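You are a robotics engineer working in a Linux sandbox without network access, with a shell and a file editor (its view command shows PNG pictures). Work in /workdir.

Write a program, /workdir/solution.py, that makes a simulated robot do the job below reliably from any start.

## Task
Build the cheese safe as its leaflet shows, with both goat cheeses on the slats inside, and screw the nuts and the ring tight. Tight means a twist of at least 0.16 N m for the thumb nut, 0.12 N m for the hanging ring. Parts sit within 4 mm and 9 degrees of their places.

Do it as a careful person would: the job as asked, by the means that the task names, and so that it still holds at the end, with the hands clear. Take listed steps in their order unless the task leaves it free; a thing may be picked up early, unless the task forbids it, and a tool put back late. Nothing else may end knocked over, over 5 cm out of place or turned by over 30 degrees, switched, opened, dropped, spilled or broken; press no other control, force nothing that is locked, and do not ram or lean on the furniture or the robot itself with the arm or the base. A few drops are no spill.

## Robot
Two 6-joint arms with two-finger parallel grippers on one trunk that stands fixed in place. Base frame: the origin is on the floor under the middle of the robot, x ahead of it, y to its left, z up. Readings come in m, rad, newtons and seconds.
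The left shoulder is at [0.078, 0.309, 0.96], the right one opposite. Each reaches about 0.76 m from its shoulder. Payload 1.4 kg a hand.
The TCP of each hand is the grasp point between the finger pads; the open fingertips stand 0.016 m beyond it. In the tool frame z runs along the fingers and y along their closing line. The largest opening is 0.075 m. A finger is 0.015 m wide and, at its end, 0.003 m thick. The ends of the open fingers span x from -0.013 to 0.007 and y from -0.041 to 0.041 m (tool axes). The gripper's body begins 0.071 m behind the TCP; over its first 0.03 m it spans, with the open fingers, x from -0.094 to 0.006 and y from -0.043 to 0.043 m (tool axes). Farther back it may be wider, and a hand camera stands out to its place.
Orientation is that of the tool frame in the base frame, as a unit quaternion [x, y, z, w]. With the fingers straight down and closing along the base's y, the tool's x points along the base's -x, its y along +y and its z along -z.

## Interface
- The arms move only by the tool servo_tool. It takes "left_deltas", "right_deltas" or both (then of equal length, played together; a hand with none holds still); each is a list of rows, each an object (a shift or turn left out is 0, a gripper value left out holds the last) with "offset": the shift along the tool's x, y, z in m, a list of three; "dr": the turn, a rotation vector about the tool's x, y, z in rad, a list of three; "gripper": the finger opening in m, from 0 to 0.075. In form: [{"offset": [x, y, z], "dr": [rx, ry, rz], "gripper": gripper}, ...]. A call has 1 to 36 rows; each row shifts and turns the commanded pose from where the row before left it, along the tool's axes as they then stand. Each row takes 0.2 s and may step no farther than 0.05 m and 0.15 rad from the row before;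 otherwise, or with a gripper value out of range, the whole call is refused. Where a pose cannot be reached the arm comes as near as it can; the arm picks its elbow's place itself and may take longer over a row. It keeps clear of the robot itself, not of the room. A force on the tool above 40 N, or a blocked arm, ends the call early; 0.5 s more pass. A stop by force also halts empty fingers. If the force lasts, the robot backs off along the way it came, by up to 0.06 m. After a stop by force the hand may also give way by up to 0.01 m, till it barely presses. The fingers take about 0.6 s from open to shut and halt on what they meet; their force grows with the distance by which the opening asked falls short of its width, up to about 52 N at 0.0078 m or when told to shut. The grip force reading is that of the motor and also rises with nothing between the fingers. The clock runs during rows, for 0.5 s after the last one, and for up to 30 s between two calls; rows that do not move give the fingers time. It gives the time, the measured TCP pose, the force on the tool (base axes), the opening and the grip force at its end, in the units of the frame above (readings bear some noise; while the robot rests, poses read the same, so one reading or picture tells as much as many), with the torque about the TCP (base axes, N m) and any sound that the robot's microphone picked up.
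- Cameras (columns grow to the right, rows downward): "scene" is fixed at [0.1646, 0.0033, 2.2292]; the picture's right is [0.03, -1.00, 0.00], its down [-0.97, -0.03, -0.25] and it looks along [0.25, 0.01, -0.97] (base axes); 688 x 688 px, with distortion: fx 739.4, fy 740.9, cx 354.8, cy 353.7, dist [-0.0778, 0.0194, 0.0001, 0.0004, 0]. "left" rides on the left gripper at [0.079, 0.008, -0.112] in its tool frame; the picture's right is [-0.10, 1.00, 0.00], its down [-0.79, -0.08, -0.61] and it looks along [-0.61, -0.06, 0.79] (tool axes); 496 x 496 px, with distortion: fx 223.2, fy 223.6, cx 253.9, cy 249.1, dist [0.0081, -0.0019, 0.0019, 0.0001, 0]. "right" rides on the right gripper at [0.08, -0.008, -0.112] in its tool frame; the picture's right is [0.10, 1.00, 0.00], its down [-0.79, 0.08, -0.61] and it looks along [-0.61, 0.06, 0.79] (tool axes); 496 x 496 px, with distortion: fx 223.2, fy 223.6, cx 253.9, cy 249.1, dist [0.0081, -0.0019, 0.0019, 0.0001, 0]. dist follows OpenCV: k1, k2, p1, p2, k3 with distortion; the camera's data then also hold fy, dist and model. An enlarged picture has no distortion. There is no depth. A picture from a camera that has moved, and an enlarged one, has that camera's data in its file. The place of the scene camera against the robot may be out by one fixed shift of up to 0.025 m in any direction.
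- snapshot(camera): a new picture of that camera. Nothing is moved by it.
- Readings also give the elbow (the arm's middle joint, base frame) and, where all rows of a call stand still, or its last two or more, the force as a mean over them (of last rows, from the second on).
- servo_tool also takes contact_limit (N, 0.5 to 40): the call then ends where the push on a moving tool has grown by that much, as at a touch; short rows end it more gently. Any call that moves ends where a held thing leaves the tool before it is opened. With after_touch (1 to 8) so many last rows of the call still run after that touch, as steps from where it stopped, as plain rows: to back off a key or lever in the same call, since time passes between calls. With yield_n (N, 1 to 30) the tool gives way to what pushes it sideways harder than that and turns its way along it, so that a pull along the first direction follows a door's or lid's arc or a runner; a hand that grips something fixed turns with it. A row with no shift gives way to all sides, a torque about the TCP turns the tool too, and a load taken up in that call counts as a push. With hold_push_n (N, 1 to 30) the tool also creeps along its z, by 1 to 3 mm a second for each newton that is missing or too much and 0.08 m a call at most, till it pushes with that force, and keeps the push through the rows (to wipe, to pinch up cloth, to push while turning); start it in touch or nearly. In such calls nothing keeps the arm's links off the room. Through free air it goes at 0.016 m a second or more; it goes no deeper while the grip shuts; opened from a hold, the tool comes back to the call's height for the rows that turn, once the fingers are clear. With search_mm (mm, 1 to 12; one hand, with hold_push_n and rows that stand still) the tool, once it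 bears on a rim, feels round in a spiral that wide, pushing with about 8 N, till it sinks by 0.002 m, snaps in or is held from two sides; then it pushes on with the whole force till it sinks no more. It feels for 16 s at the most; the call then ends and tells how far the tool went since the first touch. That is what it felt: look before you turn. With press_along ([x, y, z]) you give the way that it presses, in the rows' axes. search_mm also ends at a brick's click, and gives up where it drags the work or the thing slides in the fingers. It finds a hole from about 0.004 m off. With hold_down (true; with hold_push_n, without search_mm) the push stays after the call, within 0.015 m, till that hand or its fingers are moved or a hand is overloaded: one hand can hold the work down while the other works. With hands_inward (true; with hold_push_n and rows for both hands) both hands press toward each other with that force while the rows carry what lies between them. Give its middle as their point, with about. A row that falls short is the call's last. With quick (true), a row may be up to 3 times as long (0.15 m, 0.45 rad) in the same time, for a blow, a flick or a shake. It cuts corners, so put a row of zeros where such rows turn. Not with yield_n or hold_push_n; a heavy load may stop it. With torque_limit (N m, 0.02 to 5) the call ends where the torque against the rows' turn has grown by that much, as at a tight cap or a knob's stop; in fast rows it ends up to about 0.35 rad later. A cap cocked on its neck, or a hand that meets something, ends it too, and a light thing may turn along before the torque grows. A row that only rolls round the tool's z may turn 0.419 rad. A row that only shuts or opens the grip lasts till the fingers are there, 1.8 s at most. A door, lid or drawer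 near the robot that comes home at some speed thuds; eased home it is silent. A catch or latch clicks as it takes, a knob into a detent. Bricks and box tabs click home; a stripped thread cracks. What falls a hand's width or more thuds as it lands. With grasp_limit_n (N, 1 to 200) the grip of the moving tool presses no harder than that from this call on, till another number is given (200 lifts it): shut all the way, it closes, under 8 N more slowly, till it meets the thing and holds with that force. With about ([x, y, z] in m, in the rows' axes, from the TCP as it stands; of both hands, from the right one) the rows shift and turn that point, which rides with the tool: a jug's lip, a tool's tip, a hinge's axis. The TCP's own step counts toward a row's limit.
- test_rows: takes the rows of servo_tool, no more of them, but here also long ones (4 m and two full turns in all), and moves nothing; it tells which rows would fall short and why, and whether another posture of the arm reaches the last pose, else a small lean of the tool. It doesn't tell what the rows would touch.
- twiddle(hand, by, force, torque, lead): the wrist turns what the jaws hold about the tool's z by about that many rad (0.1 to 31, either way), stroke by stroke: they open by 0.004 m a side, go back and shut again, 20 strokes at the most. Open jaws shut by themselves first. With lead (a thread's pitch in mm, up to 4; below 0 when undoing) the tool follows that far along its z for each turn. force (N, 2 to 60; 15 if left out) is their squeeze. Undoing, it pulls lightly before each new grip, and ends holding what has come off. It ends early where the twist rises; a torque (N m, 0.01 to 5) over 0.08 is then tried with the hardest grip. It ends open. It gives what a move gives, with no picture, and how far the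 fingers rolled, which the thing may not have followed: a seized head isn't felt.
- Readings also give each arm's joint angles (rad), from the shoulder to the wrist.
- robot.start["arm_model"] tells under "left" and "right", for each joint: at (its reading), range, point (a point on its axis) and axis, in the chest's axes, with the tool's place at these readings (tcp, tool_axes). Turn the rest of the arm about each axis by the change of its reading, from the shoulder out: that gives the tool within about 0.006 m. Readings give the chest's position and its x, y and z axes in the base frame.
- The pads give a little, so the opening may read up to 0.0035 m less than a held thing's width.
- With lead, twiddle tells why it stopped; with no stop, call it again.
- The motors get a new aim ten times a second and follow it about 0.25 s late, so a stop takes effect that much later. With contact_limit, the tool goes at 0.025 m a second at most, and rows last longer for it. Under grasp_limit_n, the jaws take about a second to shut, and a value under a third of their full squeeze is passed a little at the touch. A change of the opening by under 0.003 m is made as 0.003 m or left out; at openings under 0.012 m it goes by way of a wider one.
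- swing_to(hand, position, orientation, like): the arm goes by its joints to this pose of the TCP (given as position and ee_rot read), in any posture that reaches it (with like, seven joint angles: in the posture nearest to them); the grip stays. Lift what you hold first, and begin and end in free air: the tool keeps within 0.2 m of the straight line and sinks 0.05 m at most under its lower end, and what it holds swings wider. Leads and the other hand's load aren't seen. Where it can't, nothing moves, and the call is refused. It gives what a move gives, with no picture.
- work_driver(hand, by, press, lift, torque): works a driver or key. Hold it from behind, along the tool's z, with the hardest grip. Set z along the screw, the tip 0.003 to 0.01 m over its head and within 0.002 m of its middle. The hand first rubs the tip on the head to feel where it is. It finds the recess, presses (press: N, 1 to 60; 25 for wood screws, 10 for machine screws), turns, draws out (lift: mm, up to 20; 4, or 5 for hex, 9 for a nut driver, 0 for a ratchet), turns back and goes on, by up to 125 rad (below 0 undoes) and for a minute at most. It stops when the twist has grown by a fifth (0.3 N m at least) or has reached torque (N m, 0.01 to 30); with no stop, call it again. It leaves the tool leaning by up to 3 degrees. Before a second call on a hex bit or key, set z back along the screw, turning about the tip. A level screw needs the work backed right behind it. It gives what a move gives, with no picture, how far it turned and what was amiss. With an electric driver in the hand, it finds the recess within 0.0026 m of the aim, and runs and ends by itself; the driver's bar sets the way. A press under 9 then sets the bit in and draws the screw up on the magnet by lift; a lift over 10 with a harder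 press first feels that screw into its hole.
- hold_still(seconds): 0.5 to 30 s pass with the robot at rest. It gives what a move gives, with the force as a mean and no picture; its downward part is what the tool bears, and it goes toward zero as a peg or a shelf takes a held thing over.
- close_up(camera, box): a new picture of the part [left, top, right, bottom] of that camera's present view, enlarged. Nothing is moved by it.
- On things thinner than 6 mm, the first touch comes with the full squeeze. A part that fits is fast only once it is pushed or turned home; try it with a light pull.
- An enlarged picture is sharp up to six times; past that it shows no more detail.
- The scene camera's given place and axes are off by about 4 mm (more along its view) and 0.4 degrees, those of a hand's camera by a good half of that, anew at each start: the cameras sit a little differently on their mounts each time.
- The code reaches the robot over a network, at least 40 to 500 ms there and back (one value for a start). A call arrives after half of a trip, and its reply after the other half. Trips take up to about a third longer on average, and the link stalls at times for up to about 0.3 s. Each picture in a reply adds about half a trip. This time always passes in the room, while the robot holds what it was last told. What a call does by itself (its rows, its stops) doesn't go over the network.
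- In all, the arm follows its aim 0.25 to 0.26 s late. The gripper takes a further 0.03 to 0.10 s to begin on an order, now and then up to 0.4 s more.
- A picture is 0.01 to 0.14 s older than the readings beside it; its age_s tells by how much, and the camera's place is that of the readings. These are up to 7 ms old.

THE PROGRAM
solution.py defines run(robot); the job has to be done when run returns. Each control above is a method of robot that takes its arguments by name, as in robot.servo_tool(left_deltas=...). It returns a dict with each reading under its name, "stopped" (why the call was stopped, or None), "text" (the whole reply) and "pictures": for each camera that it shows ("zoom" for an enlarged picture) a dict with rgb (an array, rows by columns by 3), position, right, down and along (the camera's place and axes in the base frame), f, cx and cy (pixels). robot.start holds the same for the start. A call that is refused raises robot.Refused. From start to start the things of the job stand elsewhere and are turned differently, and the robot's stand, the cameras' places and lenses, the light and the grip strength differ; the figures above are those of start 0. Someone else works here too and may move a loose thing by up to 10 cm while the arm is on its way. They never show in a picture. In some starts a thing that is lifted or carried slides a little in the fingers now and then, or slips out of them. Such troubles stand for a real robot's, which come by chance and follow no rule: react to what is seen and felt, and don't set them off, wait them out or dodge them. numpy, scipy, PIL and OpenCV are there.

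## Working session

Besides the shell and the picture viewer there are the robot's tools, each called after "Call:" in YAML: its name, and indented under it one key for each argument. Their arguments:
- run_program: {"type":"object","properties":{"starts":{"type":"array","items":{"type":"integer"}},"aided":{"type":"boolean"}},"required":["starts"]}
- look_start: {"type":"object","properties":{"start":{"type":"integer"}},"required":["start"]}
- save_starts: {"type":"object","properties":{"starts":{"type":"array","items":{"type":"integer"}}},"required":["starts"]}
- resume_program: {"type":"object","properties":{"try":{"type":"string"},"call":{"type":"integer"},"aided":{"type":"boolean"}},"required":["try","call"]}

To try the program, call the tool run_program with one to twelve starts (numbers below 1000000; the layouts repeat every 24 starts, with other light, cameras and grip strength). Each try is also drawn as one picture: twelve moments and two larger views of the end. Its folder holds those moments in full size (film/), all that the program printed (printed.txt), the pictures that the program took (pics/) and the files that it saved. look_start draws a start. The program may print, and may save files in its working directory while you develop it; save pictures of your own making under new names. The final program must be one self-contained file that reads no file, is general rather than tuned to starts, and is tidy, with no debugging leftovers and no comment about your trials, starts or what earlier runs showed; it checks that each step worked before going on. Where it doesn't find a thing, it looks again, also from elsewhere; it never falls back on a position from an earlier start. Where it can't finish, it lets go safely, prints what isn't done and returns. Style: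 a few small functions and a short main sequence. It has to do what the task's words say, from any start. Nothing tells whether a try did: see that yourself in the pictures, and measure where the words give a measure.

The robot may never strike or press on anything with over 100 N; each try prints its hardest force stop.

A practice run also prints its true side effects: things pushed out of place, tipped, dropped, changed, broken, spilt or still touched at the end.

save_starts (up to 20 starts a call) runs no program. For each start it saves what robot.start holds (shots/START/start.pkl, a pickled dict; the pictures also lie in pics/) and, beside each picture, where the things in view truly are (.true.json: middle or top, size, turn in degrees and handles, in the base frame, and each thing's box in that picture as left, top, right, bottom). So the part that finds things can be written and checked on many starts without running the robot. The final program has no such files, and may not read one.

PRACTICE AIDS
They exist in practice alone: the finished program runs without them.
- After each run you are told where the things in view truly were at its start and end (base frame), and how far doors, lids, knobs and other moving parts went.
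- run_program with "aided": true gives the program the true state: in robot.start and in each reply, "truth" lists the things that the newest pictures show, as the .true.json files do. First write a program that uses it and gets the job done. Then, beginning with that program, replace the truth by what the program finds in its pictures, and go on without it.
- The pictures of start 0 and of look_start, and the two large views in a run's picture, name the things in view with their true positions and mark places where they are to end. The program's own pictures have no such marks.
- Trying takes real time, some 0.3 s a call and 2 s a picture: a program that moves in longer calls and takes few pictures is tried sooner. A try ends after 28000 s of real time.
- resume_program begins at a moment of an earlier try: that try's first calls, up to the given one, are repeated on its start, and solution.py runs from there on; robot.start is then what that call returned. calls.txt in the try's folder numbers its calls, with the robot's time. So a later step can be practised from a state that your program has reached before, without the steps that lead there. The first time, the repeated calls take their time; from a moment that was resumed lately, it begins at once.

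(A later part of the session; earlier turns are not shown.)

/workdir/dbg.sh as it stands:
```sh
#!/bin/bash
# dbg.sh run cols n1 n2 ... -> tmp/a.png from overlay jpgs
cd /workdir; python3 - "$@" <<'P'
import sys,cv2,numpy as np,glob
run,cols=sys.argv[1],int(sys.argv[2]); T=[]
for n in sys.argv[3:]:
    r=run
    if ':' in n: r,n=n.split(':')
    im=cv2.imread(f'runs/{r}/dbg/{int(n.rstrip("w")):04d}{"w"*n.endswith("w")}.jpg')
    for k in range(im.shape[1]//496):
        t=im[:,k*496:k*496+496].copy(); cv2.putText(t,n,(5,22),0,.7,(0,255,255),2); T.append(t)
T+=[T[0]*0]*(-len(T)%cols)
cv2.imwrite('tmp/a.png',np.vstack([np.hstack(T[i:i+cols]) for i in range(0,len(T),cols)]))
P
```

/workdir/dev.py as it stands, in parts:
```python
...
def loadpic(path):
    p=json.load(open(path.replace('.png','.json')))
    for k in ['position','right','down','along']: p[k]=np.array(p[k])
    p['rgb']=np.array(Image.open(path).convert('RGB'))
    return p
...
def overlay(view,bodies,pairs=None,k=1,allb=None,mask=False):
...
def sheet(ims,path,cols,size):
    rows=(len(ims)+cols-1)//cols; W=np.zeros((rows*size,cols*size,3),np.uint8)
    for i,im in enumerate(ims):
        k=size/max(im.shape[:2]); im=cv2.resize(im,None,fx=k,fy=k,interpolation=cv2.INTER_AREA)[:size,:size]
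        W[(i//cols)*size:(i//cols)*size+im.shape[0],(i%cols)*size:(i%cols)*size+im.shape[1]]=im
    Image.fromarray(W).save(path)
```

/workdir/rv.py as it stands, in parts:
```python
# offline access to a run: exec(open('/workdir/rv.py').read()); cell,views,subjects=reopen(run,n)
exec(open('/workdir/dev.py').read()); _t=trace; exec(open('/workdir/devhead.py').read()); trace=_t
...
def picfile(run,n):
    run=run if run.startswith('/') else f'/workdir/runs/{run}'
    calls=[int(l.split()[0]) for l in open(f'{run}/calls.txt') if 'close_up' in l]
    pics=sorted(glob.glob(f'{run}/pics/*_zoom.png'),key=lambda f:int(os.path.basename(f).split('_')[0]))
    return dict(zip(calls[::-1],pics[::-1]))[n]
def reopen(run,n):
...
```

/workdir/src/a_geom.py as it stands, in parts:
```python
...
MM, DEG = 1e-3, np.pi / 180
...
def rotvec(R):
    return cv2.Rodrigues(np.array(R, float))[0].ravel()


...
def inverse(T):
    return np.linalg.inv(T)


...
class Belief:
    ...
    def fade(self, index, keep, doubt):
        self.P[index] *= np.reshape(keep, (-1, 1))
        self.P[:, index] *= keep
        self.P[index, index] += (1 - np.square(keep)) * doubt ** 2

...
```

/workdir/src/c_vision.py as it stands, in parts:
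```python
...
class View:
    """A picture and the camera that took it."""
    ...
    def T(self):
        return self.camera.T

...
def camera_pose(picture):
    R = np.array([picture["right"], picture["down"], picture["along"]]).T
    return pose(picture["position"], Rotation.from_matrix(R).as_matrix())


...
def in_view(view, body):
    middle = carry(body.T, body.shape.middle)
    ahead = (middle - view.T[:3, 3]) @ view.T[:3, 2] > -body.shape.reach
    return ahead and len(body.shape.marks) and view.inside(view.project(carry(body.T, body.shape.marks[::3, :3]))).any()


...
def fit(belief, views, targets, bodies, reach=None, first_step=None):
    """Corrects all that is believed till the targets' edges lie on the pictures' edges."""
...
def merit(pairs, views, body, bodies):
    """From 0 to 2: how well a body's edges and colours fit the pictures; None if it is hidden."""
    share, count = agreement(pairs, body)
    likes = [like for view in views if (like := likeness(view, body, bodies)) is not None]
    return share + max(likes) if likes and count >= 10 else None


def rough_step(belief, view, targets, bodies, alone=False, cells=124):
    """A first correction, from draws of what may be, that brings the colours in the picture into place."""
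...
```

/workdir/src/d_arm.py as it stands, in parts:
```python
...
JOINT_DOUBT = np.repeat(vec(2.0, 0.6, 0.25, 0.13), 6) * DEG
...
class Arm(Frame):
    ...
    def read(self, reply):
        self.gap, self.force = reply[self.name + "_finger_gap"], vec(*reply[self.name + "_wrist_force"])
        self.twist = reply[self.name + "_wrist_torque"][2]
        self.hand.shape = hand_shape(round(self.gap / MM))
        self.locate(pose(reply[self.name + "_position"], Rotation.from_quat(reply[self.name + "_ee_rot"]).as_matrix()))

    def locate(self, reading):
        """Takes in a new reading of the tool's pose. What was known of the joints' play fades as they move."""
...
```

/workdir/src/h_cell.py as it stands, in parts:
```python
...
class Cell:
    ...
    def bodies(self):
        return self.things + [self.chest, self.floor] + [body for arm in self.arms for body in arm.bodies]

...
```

```bash
cd /workdir; grep -v "^ " runs/013_start2/log.txt | tail -14 | cut -c1-150; echo; grep -E "leg|lowered|seated|trouble|W$" runs/013_start4/log.txt | cut -c1-150 | tail -32; echo;  grep -E "leg|lowered|seated|trouble|W$" runs/013_start8/log.txt | cut -c1-150 | tail -18;  grep -v "^ " runs/013_start8/log.txt | tail -9 | cut -c1-150; echo;  grep -E "leg|lowered|seated|trouble|W$" runs/013_start13/log.txt | cut -c1-150 | tail -22; grep -v "^ " runs/013_start13/log.txt | tail -14 | cut -c1-150
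```

```text
124 t239 r217 sent l2 F[-1  1 -2] g22.7 
125 t239 r218 look l slat 1.80 base 1.57
125 t239 r218 seated slat [-0.5 -0.8 -0.2  0.1 -0.   0.3]
125 t239 r218 step slat
125 t239 r218 leg slat left 1 5 pitch 22 22
126 t248 r223 sent r31 F[ 0 -1 -1] g22.4 
127 t250 r224 sent l8 F[-7  2  0] g26.6 
128 t250 r226 look l slat 0.23
128 t250 r226 look l slat 0.97 W
128 t250 r226 line up [-31.6  -4.6  -5.2   3.9  20.4   2.1]
128 t250 r226 trouble Failed('the left arm does not reach that far')
Traceback (most recent call last):
<run_path>.Failed: the left arm does not reach that far
128 t250 r226 end 

203 t326 r346 seated slat [ 0.6 -0.1 -0.1 -0.2  0.2  0.3]
203 t326 r346 leg slat left 1 5.1 pitch 23 22
223 t362 r369 lowered slat -0.001 [-0.8  1.3  4.7  0.9 -0.   0. ] [ 2.9 -3.   2.4]
229 t369 r375 lowered slat -0.001 [-1.9 -0.1  0.6  0.2 -0.   0.3] [-0.4  0.5  1.4]
232 t373 r377 seated slat [-1.6 -0.1  0.   0.1 -0.3  0.3]
232 t373 r379 leg cheese right 1 4 pitch 1 0
252 t411 r398 lowered cheese 0 [-1.   1.   0.8 -0.2 -0.3  0.1] [1.  0.1 0.3]
255 t415 r401 seated cheese [-2.1  1.  -0.6 -0.1 -0.1 -0. ]
255 t415 r402 leg cheese right 1 4 pitch 22 22
276 t438 r421 lowered cheese 0 [-0.8 -0.3  1.2  0.3  0.2  0.4] [-2.3 -1.3 -0.8]
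279 t442 r422 seated cheese [-0.1 -0.6 -0.7 -0.1 -0.   0. ]
279 t442 r423 leg post right 1 3.2 pitch 30 30
300 t472 r442 lowered post 0.113 [ 1.   0.5  1.1 -0.2 -0.2  0.2] [-1.5 -0.5 -1.9]
303 t475 r445 lowered post 0.06 [ 1.1  0.1  0.1 -0.1 -0.2  0.2] [2.2 1.3 1.4]
306 t478 r448 lowered post 0.013 [ 0.6  0.4  2.  -0.2 -0.2 -0.2] [ 0.  -0.2  1.3]
309 t481 r451 lowered post -0.001 [ 0.2 -0.2 10.1  0.2 -0.  -0.2] [-2.5  0.8 15.2]
321 t494 r464 lowered post 0.113 [0.7 0.6 0.  0.2 0.3 0.2] [1.9 0.2 1.1]
324 t498 r468 lowered post 0.06 [ 1.1  0.2  1.6 -0.5 -0.2  0. ] [ 0.3 -0.3  1.8]
327 t501 r472 lowered post 0.013 [-0.1 -0.1  1.9 -0.5 -0.2 -0.1] [-1.5 -0.8  1.2]
330 t504 r475 lowered post -0.001 [-0.  -0.5  9.8  0.1 -0.2 -0.1] [-5.3 -2.2 15.9]
343 t518 r487 lowered post 0.113 [ 1.   0.6  1.3 -0.1  0.1  0. ] [-0.4 -0.7 -1.1]
346 t521 r489 lowered post 0.06 [ 0.5  0.2  3.7 -0.5 -0.1 -0.1] [1.5 1.  0. ]
352 t528 r496 lowered post 0.113 [-1.   0.5 -0.8  0.2 -0.4 -0.3] [ 3.8  0.4 -0.1]
355 t532 r499 lowered post 0.06 [-0.5  0.4  3.8 -0.4 -0.2 -0.1] [1.5 0.5 0.7]
361 t539 r505 lowered post 0.113 [-0.8  0.5 -0.4  0.3 -0.1  0.4] [-2.  -2.  -0.7]
364 t543 r508 lowered post 0.06 [-0.   0.6  1.  -0.1 -0.2 -0.2] [ 0.6 -1.2  0.8]
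367 t546 r512 lowered post 0.013 [ 0.9  0.2  1.5 -0.3 -0.2  0.1] [ 0.8 -0.2  1.1]
370 t549 r515 lowered post -0.001 [ 0.9 -0.2  9.3  0.3 -0.   0.2] [-9.1 -2.3 14. ]
382 t562 r527 lowered post 0.113 [-0.1  0.6  0.8 -0.1 -0.1 -0.3] [-3.1 -0.7 -3. ]
385 t565 r530 lowered post 0.06 [ 0.   0.4  4.3 -0.4 -0.3 -0.4] [1.4 1.1 1.5]
385 t565 r530 trouble Failed('the post does not go in')
    insert(cell, leg.arm, seat)

262 t391 r403 lowered post 0.113 [-1.  -1.5  0.7 -0.   0.1  0.2] [0.4 0.1 1.4]
265 t394 r406 lowered post 0.06 [-1.  -0.8  0.7 -0.1  0.   0.4] [0.1 0.1 1.2]
268 t396 r410 lowered post 0.013 [-0.8 -0.2 -0.2  0.  -0.2  0.2] [-3.5 -1.2  1. ]
271 t398 r413 lowered post -0.001 [-0.8 -0.1  1.5 -0.  -0.1  0. ] [-4.9 -2.1  2.4]
274 t402 r415 seated post [-0.8 -0.5 -0.1 -0.1  0.1 -0.7]
274 t402 r415 leg post right 2 6.7 pitch 7 8
287 t416 r425 leg post left 1 3.7 pitch 60 60
312 t450 r449 lowered post 0.113 [-1.4 -1.3 -2.2  0.2 -0.1  0.2] [ 4.5 -1.   0.1]
315 t452 r452 lowered post 0.06 [-0.7 -0.4  1.3  0.3 -0.2 -0.5] [ 0.2 -0.5  0.7]
318 t455 r455 lowered post 0.013 [-0.4 -0.6 -0.   0.3 -0.1 -0.5] [0.  0.2 0.4]
321 t457 r458 lowered post -0.001 [-0.4 -0.3  1.2  0.3 -0.4 -0. ] [2.1 1.9 4.9]
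324 t460 r461 seated post [-0.3  0.1  0.3  0.1  0.  -0.1]
324 t460 r461 leg post right 1 4 pitch 30 30
326 t464 r463 look r post 1.52 W
328 t466 r464 look r post 1.14 W
328 t466 r464 trouble Failed('the right arm does not reach that far')
    take(cell, leg)
    line_up(cell, arm, lambda: shifted(part.T @ leg.hold, hover * EZ), look, spread((5, 4, 8), 4))
326 t464 r463 line up [22.5 -1.2 11.3  0.8  1.8 -0.8]
327 t466 r463 sent r2 F[ 7  1 -1] g41.3 
328 t466 r464 look r post 0.72
328 t466 r464 look r post 1.14 W
328 t466 r464 line up [-18.1   4.2   1.3   0.8   5.4   1.6]
328 t466 r464 trouble Failed('the right arm does not reach that far')
Traceback (most recent call last):
<run_path>.Failed: the right arm does not reach that far
328 t466 r464 end 

237 t478 r407 leg post right 1 3.3 pitch 30 30
257 t521 r432 lowered post 0.113 [-0.4  0.3  0.1 -0.3  0.1 -0. ] [ 1.1  0.3 -0.5]
260 t525 r436 lowered post 0.06 [-0.3  0.7  0.5 -0.2  0.1 -0.2] [1.5 0.8 0.2]
263 t529 r440 lowered post 0.013 [-0.4  0.4  0.1 -0.4  0.1 -0.4] [-0.4 -0.5  1.9]
266 t532 r443 lowered post -0.001 [ 0.8  0.7  1.5 -0.1  0.   0.1] [0.4 0.2 3.3]
269 t537 r445 seated post [ 0.8  0.4 -0.  -0.2  0.1 -0.4]
269 t537 r446 leg post right 2 6.6 pitch 7 8
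282 t557 r457 leg post left 1 3.6 pitch 53 52
309 t601 r486 lowered post 0.113 [ 0.6 -1.2 -1.5  0.5 -0.2 -0. ] [4.  0.2 0.8]
312 t605 r490 lowered post 0.06 [-0.2 -0.4 -0.4  0.6  0.2 -0. ] [ 3.2  0.6 -0.2]
315 t609 r493 lowered post 0.013 [ 0.7 -0.2  1.3  0.5  0.  -0. ] [0.2 0.8 1. ]
318 t613 r497 lowered post -0.001 [ 0.7 -0.5  1.5  0.2  0.1  0.1] [-2.   1.5  2.1]
321 t618 r499 seated post [ 0.7 -0.   0.3  0.1 -0.   0.3]
321 t618 r499 leg post right 1 3.2 pitch 23 22
342 t650 r520 lowered post 0.113 [-0.6  0.8 -0.2 -0.1  0.2  0.4] [-2.3 -0.6 -2. ]
345 t654 r524 lowered post 0.06 [ 0.9  0.7  0.1 -0.1 -0.1  0.3] [-0.3  0.8  0.3]
348 t659 r528 lowered post 0.013 [ 0.2 -0.1  0.5 -0.5 -0.   0.2] [-1.9 -0.5  1.5]
351 t662 r531 lowered post -0.001 [ 0.6  0.7  1.4 -0.  -0.   0.2] [-1.1 -1.2  4.1]
354 t667 r533 seated post [ 0.8  0.9  0.2 -0.1 -0.1  0.3]
354 t667 r534 leg post right 2 6.9 pitch 53 52
365 t693 r546 trouble Failed('the post has slipped out')
    return set_down(cell, leg.arm, leg.target)
358 t674 r536 look r post 1.43
358 t674 r536 line up [ 1.3  1.9  1.1  0.1  0.2 -0.4]
359 t676 r537 sent r1 F[-2  1  0] g41.1 
360 t676 r537 look r post 1.41
360 t676 r537 line up [ 0.1  1.9  0.2  0.1  0.2 -0.4]
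361 t678 r538 sent r1 F[-5 -1  0] g41.1 
362 t680 r538 sent r2 F[-4 -1  1] g25.2 
363 t681 r539 sent r3 F[-4  0 -1] g25.2 
364 t688 r543 sent l28 F[-1  1 -2] g37.1 
365 t693 r546 sent r22 F[0 0 1] g0.0 stopped in row 22 (right hand): the held thing left the tool; the commanded pose is now the measured one
365 t693 r546 trouble Failed('the post has slipped out')
Traceback (most recent call last):
<run_path>.Failed: the post has slipped out
365 t693 r546 end 
```

```bash
cd /workdir; ./dbg.sh 013_start8 4 326 326w 328 328w 013_start2:128w 013_start4:309 013_start4:346
```

```text
(no output)
```

View /workdir/tmp/a.png

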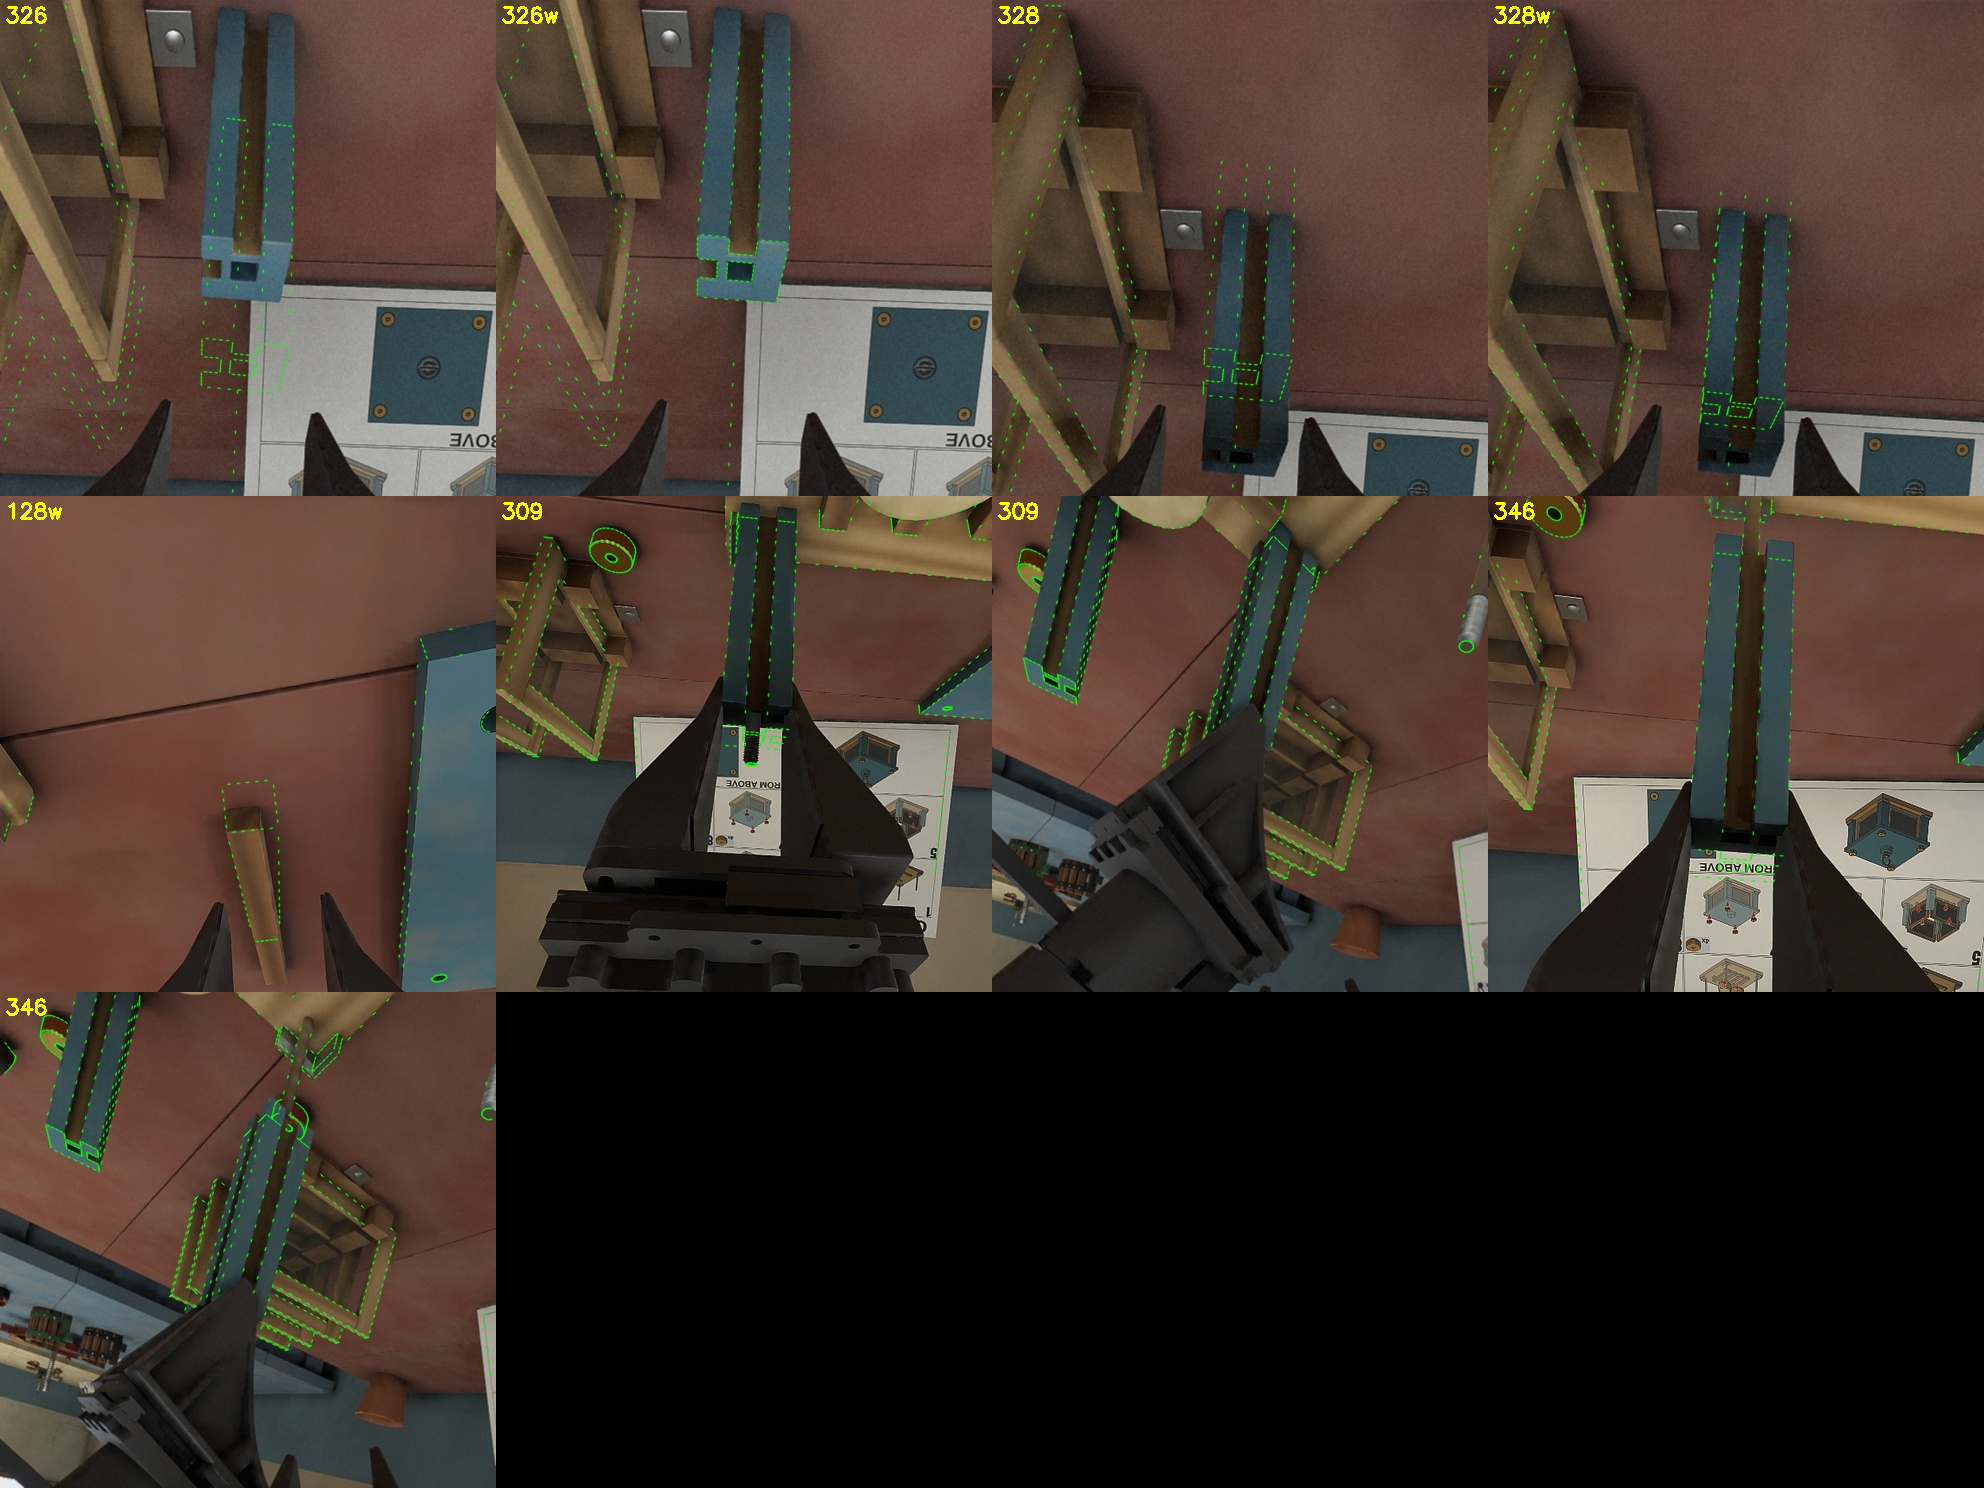

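```bash
cd /workdir; grep -E "^32[3-8] " runs/013_start8/log.txt | cut -c1-250; awk '$1>=280 && $1<=312' runs/013_start4/log.txt | grep -v "^ " | cut -c1-130; cat > tmp/f5.py <<'E'
exec(open('/workdir/rv.py').read())
np.set_printoptions(precision=2,suppress=True,linewidth=200)
for n in (326,328):
    cell,views,subs=reopen('013_start8',n); a=cell.arms[1]
    print(n,a.read_q,a.q,a.reading[:3,3]*1e3,a.aim[:3,3]*1e3,a.p*1e3,a.force,json.load(open(picfile('013_start8',n).replace('.png','.json')))['age_s'], subs[0].p*1e3)
    print(a.errors/DEG)
E
OMP_NUM_THREADS=1 python3 tmp/f5.py; grep -E "^32[3-8] " runs/013_start8/calls.txt
```

```text
323 t460 r459 sent l2 F[ 5 -1 -2] g37.1 
324 t460 r461 look l post 1.55 base 1.48
324 t460 r461 seated post [-0.3  0.1  0.3  0.1  0.  -0.1]
324 t460 r461 step post
324 t460 r461 leg post right 1 4 pitch 30 30
325 t464 r462 sent r11 F[-4 -1  0] g41.3 
326 t464 r462 look r post 0.52
326 t464 r463 look r post 1.52 W
326 t464 r463 line up [22.5 -1.2 11.3  0.8  1.8 -0.8]
327 t466 r463 sent r2 F[ 7  1 -1] g41.3 
328 t466 r464 look r post 0.72
328 t466 r464 look r post 1.14 W
328 t466 r464 line up [-18.1   4.2   1.3   0.8   5.4   1.6]
328 t466 r464 trouble Failed('the right arm does not reach that far')
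328 t466 r464 end 
280 t446 r424 sent r14 F[-4 -1  0] g41.6 
281 t446 r425 look r post 1.71
281 t446 r425 line up [ 0.9 -5.4  2.2  0.8  0.5 -0. ]
282 t448 r425 sent r1 F[-2  0  0] g41.6 
283 t448 r426 look r post 1.74
283 t448 r426 line up [-0.7 -2.8  1.5  0.4  0.2 -0.2]
284 t450 r426 sent r3 F[1 0 2] g41.6 
285 t450 r427 look r post 1.63
285 t450 r427 line up [-0.8  0.9  2.2  0.2  0.  -0.4]
286 t451 r427 sent r1 F[0 0 1] g41.6 
287 t451 r428 look r post 1.63
287 t451 r428 line up [-1.8  1.   1.1  0.2 -0.  -0.4]
288 t453 r428 sent r1 F[-3  0  0] g41.6 
289 t454 r429 sent r2 F[-1  0  0] g25.4 
290 t455 r429 sent r3 F[ 0  0 -4] g25.1 
291 t458 r430 sent r7 F[-5 -3 -3] g25.1 
292 t464 r433 sent l29 F[-6  2 -2] g22.7 
294 t464 r435 look r+l post 1.31 base 1.49
294 t464 r435 line up [-1.  -1.6  2.1 -2.1 -0.2 -1.3]
295 t467 r436 sent r1 F[7 3 2] g25.1 
297 t467 r438 look r+l post 1.31 base 1.46
297 t467 r438 line up [ 0.8 -0.5  1.4 -0.1  0.1 -0.2]
298 t472 r440 sent r14 F[-2  0 -2] g25.1 
300 t472 r442 look r+l post 1.28 base 1.39
300 t472 r442 lowered post 0.113 [ 1.   0.5  1.1 -0.2 -0.2  0.2] [-1.5 -0.5 -1.9]
301 t475 r443 sent r6 F[2 1 1] g25.1 
303 t475 r445 look r+l post 1.34 base 1.49
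303 t475 r445 lowered post 0.06 [ 1.1  0.1  0.1 -0.1 -0.2  0.2] [2.2 1.3 1.4]
304 t478 r446 sent r6 F[0 0 1] g25.1 
306 t478 r448 look r+l post 1.44 base 1.52
306 t478 r448 lowered post 0.013 [ 0.6  0.4  2.  -0.2 -0.2 -0.2] [ 0.  -0.2  1.3]
307 t481 r449 sent r2 F[-2  1 15] g25.1 
309 t481 r451 look r+l post 1.44 base 1.55
309 t481 r451 lowered post -0.001 [ 0.2 -0.2 10.1  0.2 -0.  -0.2] [-2.5  0.8 15.2]
310 t485 r453 sent r12 F[-4 -1 -2] g25.1 
312 t485 r455 look r+l post 1.35 base 1.39
312 t485 r455 line up [ 0.2 -0.1 12.  -0.8  0.  -0.2]
326 [0.21 1.1  0.62 0.98 0.13 0.27] [0.22 1.08 0.65 0.93 0.14 0.26] [ 618.85 -191.07  865.06] [ 621.03 -190.16  869.09] [ 628.19 -188.21  871.75] [-3.9 -0.7 -0.2] 0.034 [ 634.81 -186.47  739.84]
[ 0.24 -2.19  2.13 -3.4   0.85 -0.46  0.57 -0.4  -0.51 -0.36 -0.04  0.06  0.    0.11 -0.2   0.34 -0.02  0.09  0.    0.   -0.    0.    0.   -0.  ]
328 [0.22 1.06 0.78 0.9  0.13 0.27] [0.22 1.04 0.8  0.85 0.15 0.26] [ 606.41 -190.57  845.42] [ 605.39 -191.06  844.92] [ 616.34 -186.77  853.6 ] [ 6.8  0.7 -0.7] 0.044 [ 616.18 -188.24  719.  ]
[ 0.25 -2.18  2.18 -3.4   0.84 -0.45  0.57 -0.45 -0.46 -0.37 -0.05  0.07  0.    0.11 -0.22  0.33 -0.03  0.1   0.06 -0.07 -0.02 -0.04 -0.02  0.01]
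323 460.3 s servo_tool
324 460.4 s close_up
325 464.2 s servo_tool
326 464.2 s close_up
327 465.8 s servo_tool
328 465.9 s close_up
```

```bash
cd /workdir; cat > tmp/f5.py <<'E'
exec(open('/workdir/rv.py').read())
np.set_printoptions(precision=2,suppress=True,linewidth=200)
ims=[]
for n in (326,328):
    cell,views,subs=reopen('013_start8',326); a=cell.arms[1]
    p=loadpic(picfile('013_start8',n)); a.locate(camera_pose(p)@inverse(a.camera.nominal)); v=View(p,a.camera)
    ims.append(overlay(v,cell.things,allb=cell.bodies())); T0=a.T.copy()
    cell.belief.fade(a.index[18:],0.0,JOINT_DOUBT[18:]*12)
    b=cell.bodies(); st=rough_step(cell.belief,v,[x for x in cell.things if in_view(v,x) and x.kind!='leaflet'],b)
    pairs=fit(cell.belief,[v],[x for x in cell.things if x.kind!='leaflet'],b,first_step=st)
    print(n,merit(pairs,[v],subs[0],b),(a.T-T0)[:3,3]*1e3,rotvec(a.T[:3,:3]@T0[:3,:3].T)/DEG,a.errors[18:]/DEG,subs[0].p*1e3)
    ims.append(overlay(v,cell.things,allb=cell.bodies()))
sheet(ims,'tmp/a.png',4,496)
print([(b.kind,np.round(b.p*1e3)) for b in cell.things])
E
OMP_NUM_THREADS=1 python3 tmp/f5.py; grep -E "^(2[89]|3[0-2])[0-9] .*sent r" runs/013_start8/log.txt
```

```text
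326 1.6567838944468736 [12.89  1.29 25.2 ] [ 0.97 -4.11 -0.16] [-0.16 -1.06 -2.31 -0.84 -0.06  0.03] [ 634.79 -186.49  739.84]
328 1.4963701369171303 [-1.34 -1.88 -1.21] [ 0.18  0.37 -0.09] [-0.24 -0.15  0.46  0.01 -0.29 -0.02] [ 634.82 -186.47  739.84]
[('roof', array([600., 202., 740.])), ('base', array([441., -53., 740.])), ('rack', array([ 631., -319.,  740.])), ('leaflet', array([836.,  24., 728.])), ('post', array([ 515., -135.,  760.])), ('post', array([522.,  22., 760.])), ('post', array([ 512., -492.,  740.])), ('post', array([ 635., -186.,  740.])), ('cheese', array([443., -18., 778.])), ('cheese', array([439., -85., 778.])), ('slat', array([443.,  -3., 766.])), ('slat', array([ 438., -103.,  766.])), ('slat', array([443., -36., 766.])), ('slat', array([442., -69., 766.])), ('nut', array([ 529., -393.,  740.])), ('nut', array([ 458., -198.,  740.])), ('nut', array([447.,  98., 740.])), ('nut', array([358., 186., 740.])), ('ring', array([ 467., -267.,  755.])), ('panel', array([ 632., -395.,  744.])), ('panel', array([ 632., -345.,  744.])), ('panel', array([ 631., -295.,  744.])), ('panel', array([ 630., -244.,  744.]))]
280 t409 r419 sent r3 F[ 0  0 -3] g25.3 
281 t412 r421 sent r11 F[ 2  0 -1] g25.3 
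284 t414 r424 sent r4 F[-1  0  7] g25.3 
285 t415 r424 sent r1 F[-2  0  0] g37.3 
286 t416 r424 sent r3 F[ 0  0 -2] g37.3 
288 t421 r427 sent r20 F[ 0  2 -2] g37.3 
298 t440 r436 sent r29 F[-2 -3 -1] g37.3 
325 t464 r462 sent r11 F[-4 -1  0] g41.3 
327 t466 r463 sent r2 F[ 7  1 -1] g41.3 
```

View /workdir/tmp/a.png

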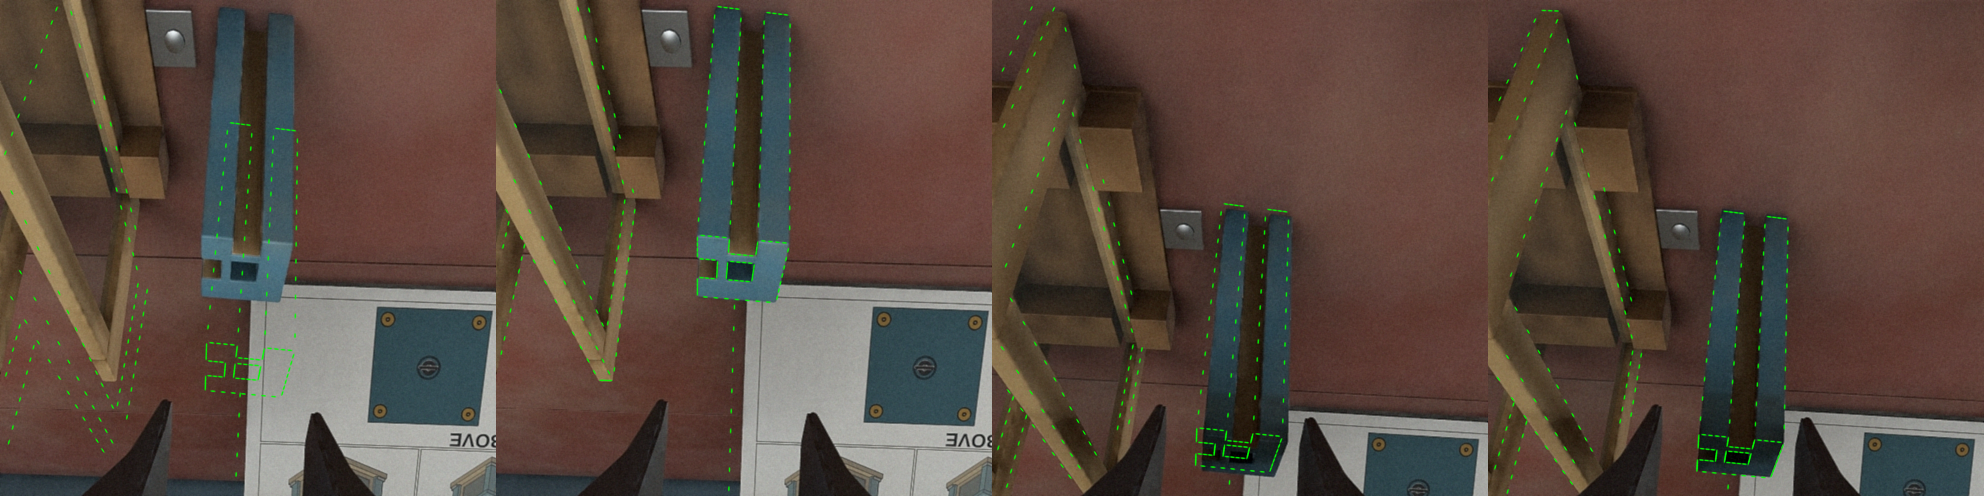

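```bash
cd /workdir; ls runs/013_start13/film; awk '$1>=354' runs/013_start13/log.txt | grep -v "^ " | cut -c1-130 | head -12; grep -h "look r+l post\|look l+r post" runs/013_start{8,13}/log.txt | awk '{printf "%s/%s ", $7,$9}'; echo; grep -h "look .* slat .* base" runs/013_start{8,13}/log.txt | awk '{printf "%s/%s ", $7,$9}'; ./dbg.sh 013_start13 3 356 360; python3 - <<'E'
import cv2,glob,numpy as np
f=sorted(glob.glob('/workdir/runs/013_start13/film/*'))
a=cv2.imread('/workdir/tmp/a.png'); ims=[cv2.imread(x) for x in f[-2:]]
ims=[cv2.resize(i,(int(i.shape[1]*496/i.shape[0]),496)) for i in ims]
cv2.imwrite('/workdir/tmp/a.png',np.hstack([a[:,:992]]+ims[-1:]))
E
```

```text
00_0s.png
01_25s.png
02_60s.png
03_88s.png
04_119s.png
05_155s.png
06_209s.png
07_269s.png
08_356s.png
09_450s.png
10_588s.png
11_694s.png
354 t667 r533 look r post 1.57 base 1.48
354 t667 r533 seated post [ 0.8  0.9  0.2 -0.1 -0.1  0.3]
354 t667 r533 step post
354 t667 r534 leg post right 2 6.9 pitch 53 52
355 t672 r535 sent r12 F[-7 -2 -1] g41.1 
356 t672 r536 look r post 1.50
356 t672 r536 line up [ 1.4 -1.7  2.5  0.3  0.3 -0.3]
357 t674 r536 sent r3 F[-3 -1  0] g41.1 
358 t674 r536 look r post 1.43
358 t674 r536 line up [ 1.3  1.9  1.1  0.1  0.2 -0.4]
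359 t676 r537 sent r1 F[-2  1  0] g41.1 
360 t676 r537 look r post 1.41
1.53/1.56 1.51/1.51 1.49/1.51 1.51/1.52 1.51/1.52 1.60/1.49 1.61/1.49 1.60/1.49 1.53/1.38 1.52/1.32 1.49/1.27 1.48/1.30 1.48/1.27 1.60/1.19 1.69/1.41 1.68/1.46 1.60/1.56 1.62/1.54 1.61/1.53 1.61/1.57 1.67/1.51 1.65/1.55 1.64/1.45 1.51/1.55 1.59/1.56 1.63/1.57 1.60/1.56 1.53/1.52 1.75/1.40 1.77/1.44 1.76/1.39 1.39/1.48 1.32/1.53 1.38/1.50 1.42/1.49 1.42/1.45 1.40/1.39 1.34/1.47 
1.53/1.56 1.63/1.56 1.53/1.56 1.57/1.57 1.58/1.55 1.81/1.59 1.51/1.46 1.57/1.47 1.64/1.50 1.60/1.51 1.67/1.49 1.54/1.48 1.76/1.59 1.70/1.46 1.61/1.45 1.74/1.43 1.74/1.60 1.53/1.42 1.51/1.42 1.58/1.46 1.50/1.45 1.60/1.43 1.60/1.45 1.47/1.44 1.69/1.55 1.63/1.49 1.51/1.51 1.63/1.52 1.53/1.50 1.56/1.50 1.79/1.51 1.54/1.50 1.54/1.48 1.64/1.45 1.71/1.52 1.61/1.45 1.54/1.47 1.51/1.48 1.61/1.43 1.74/1.55 1.62/1.46 1.55/1.48 1.52/1.47 1.73/1.53 
```

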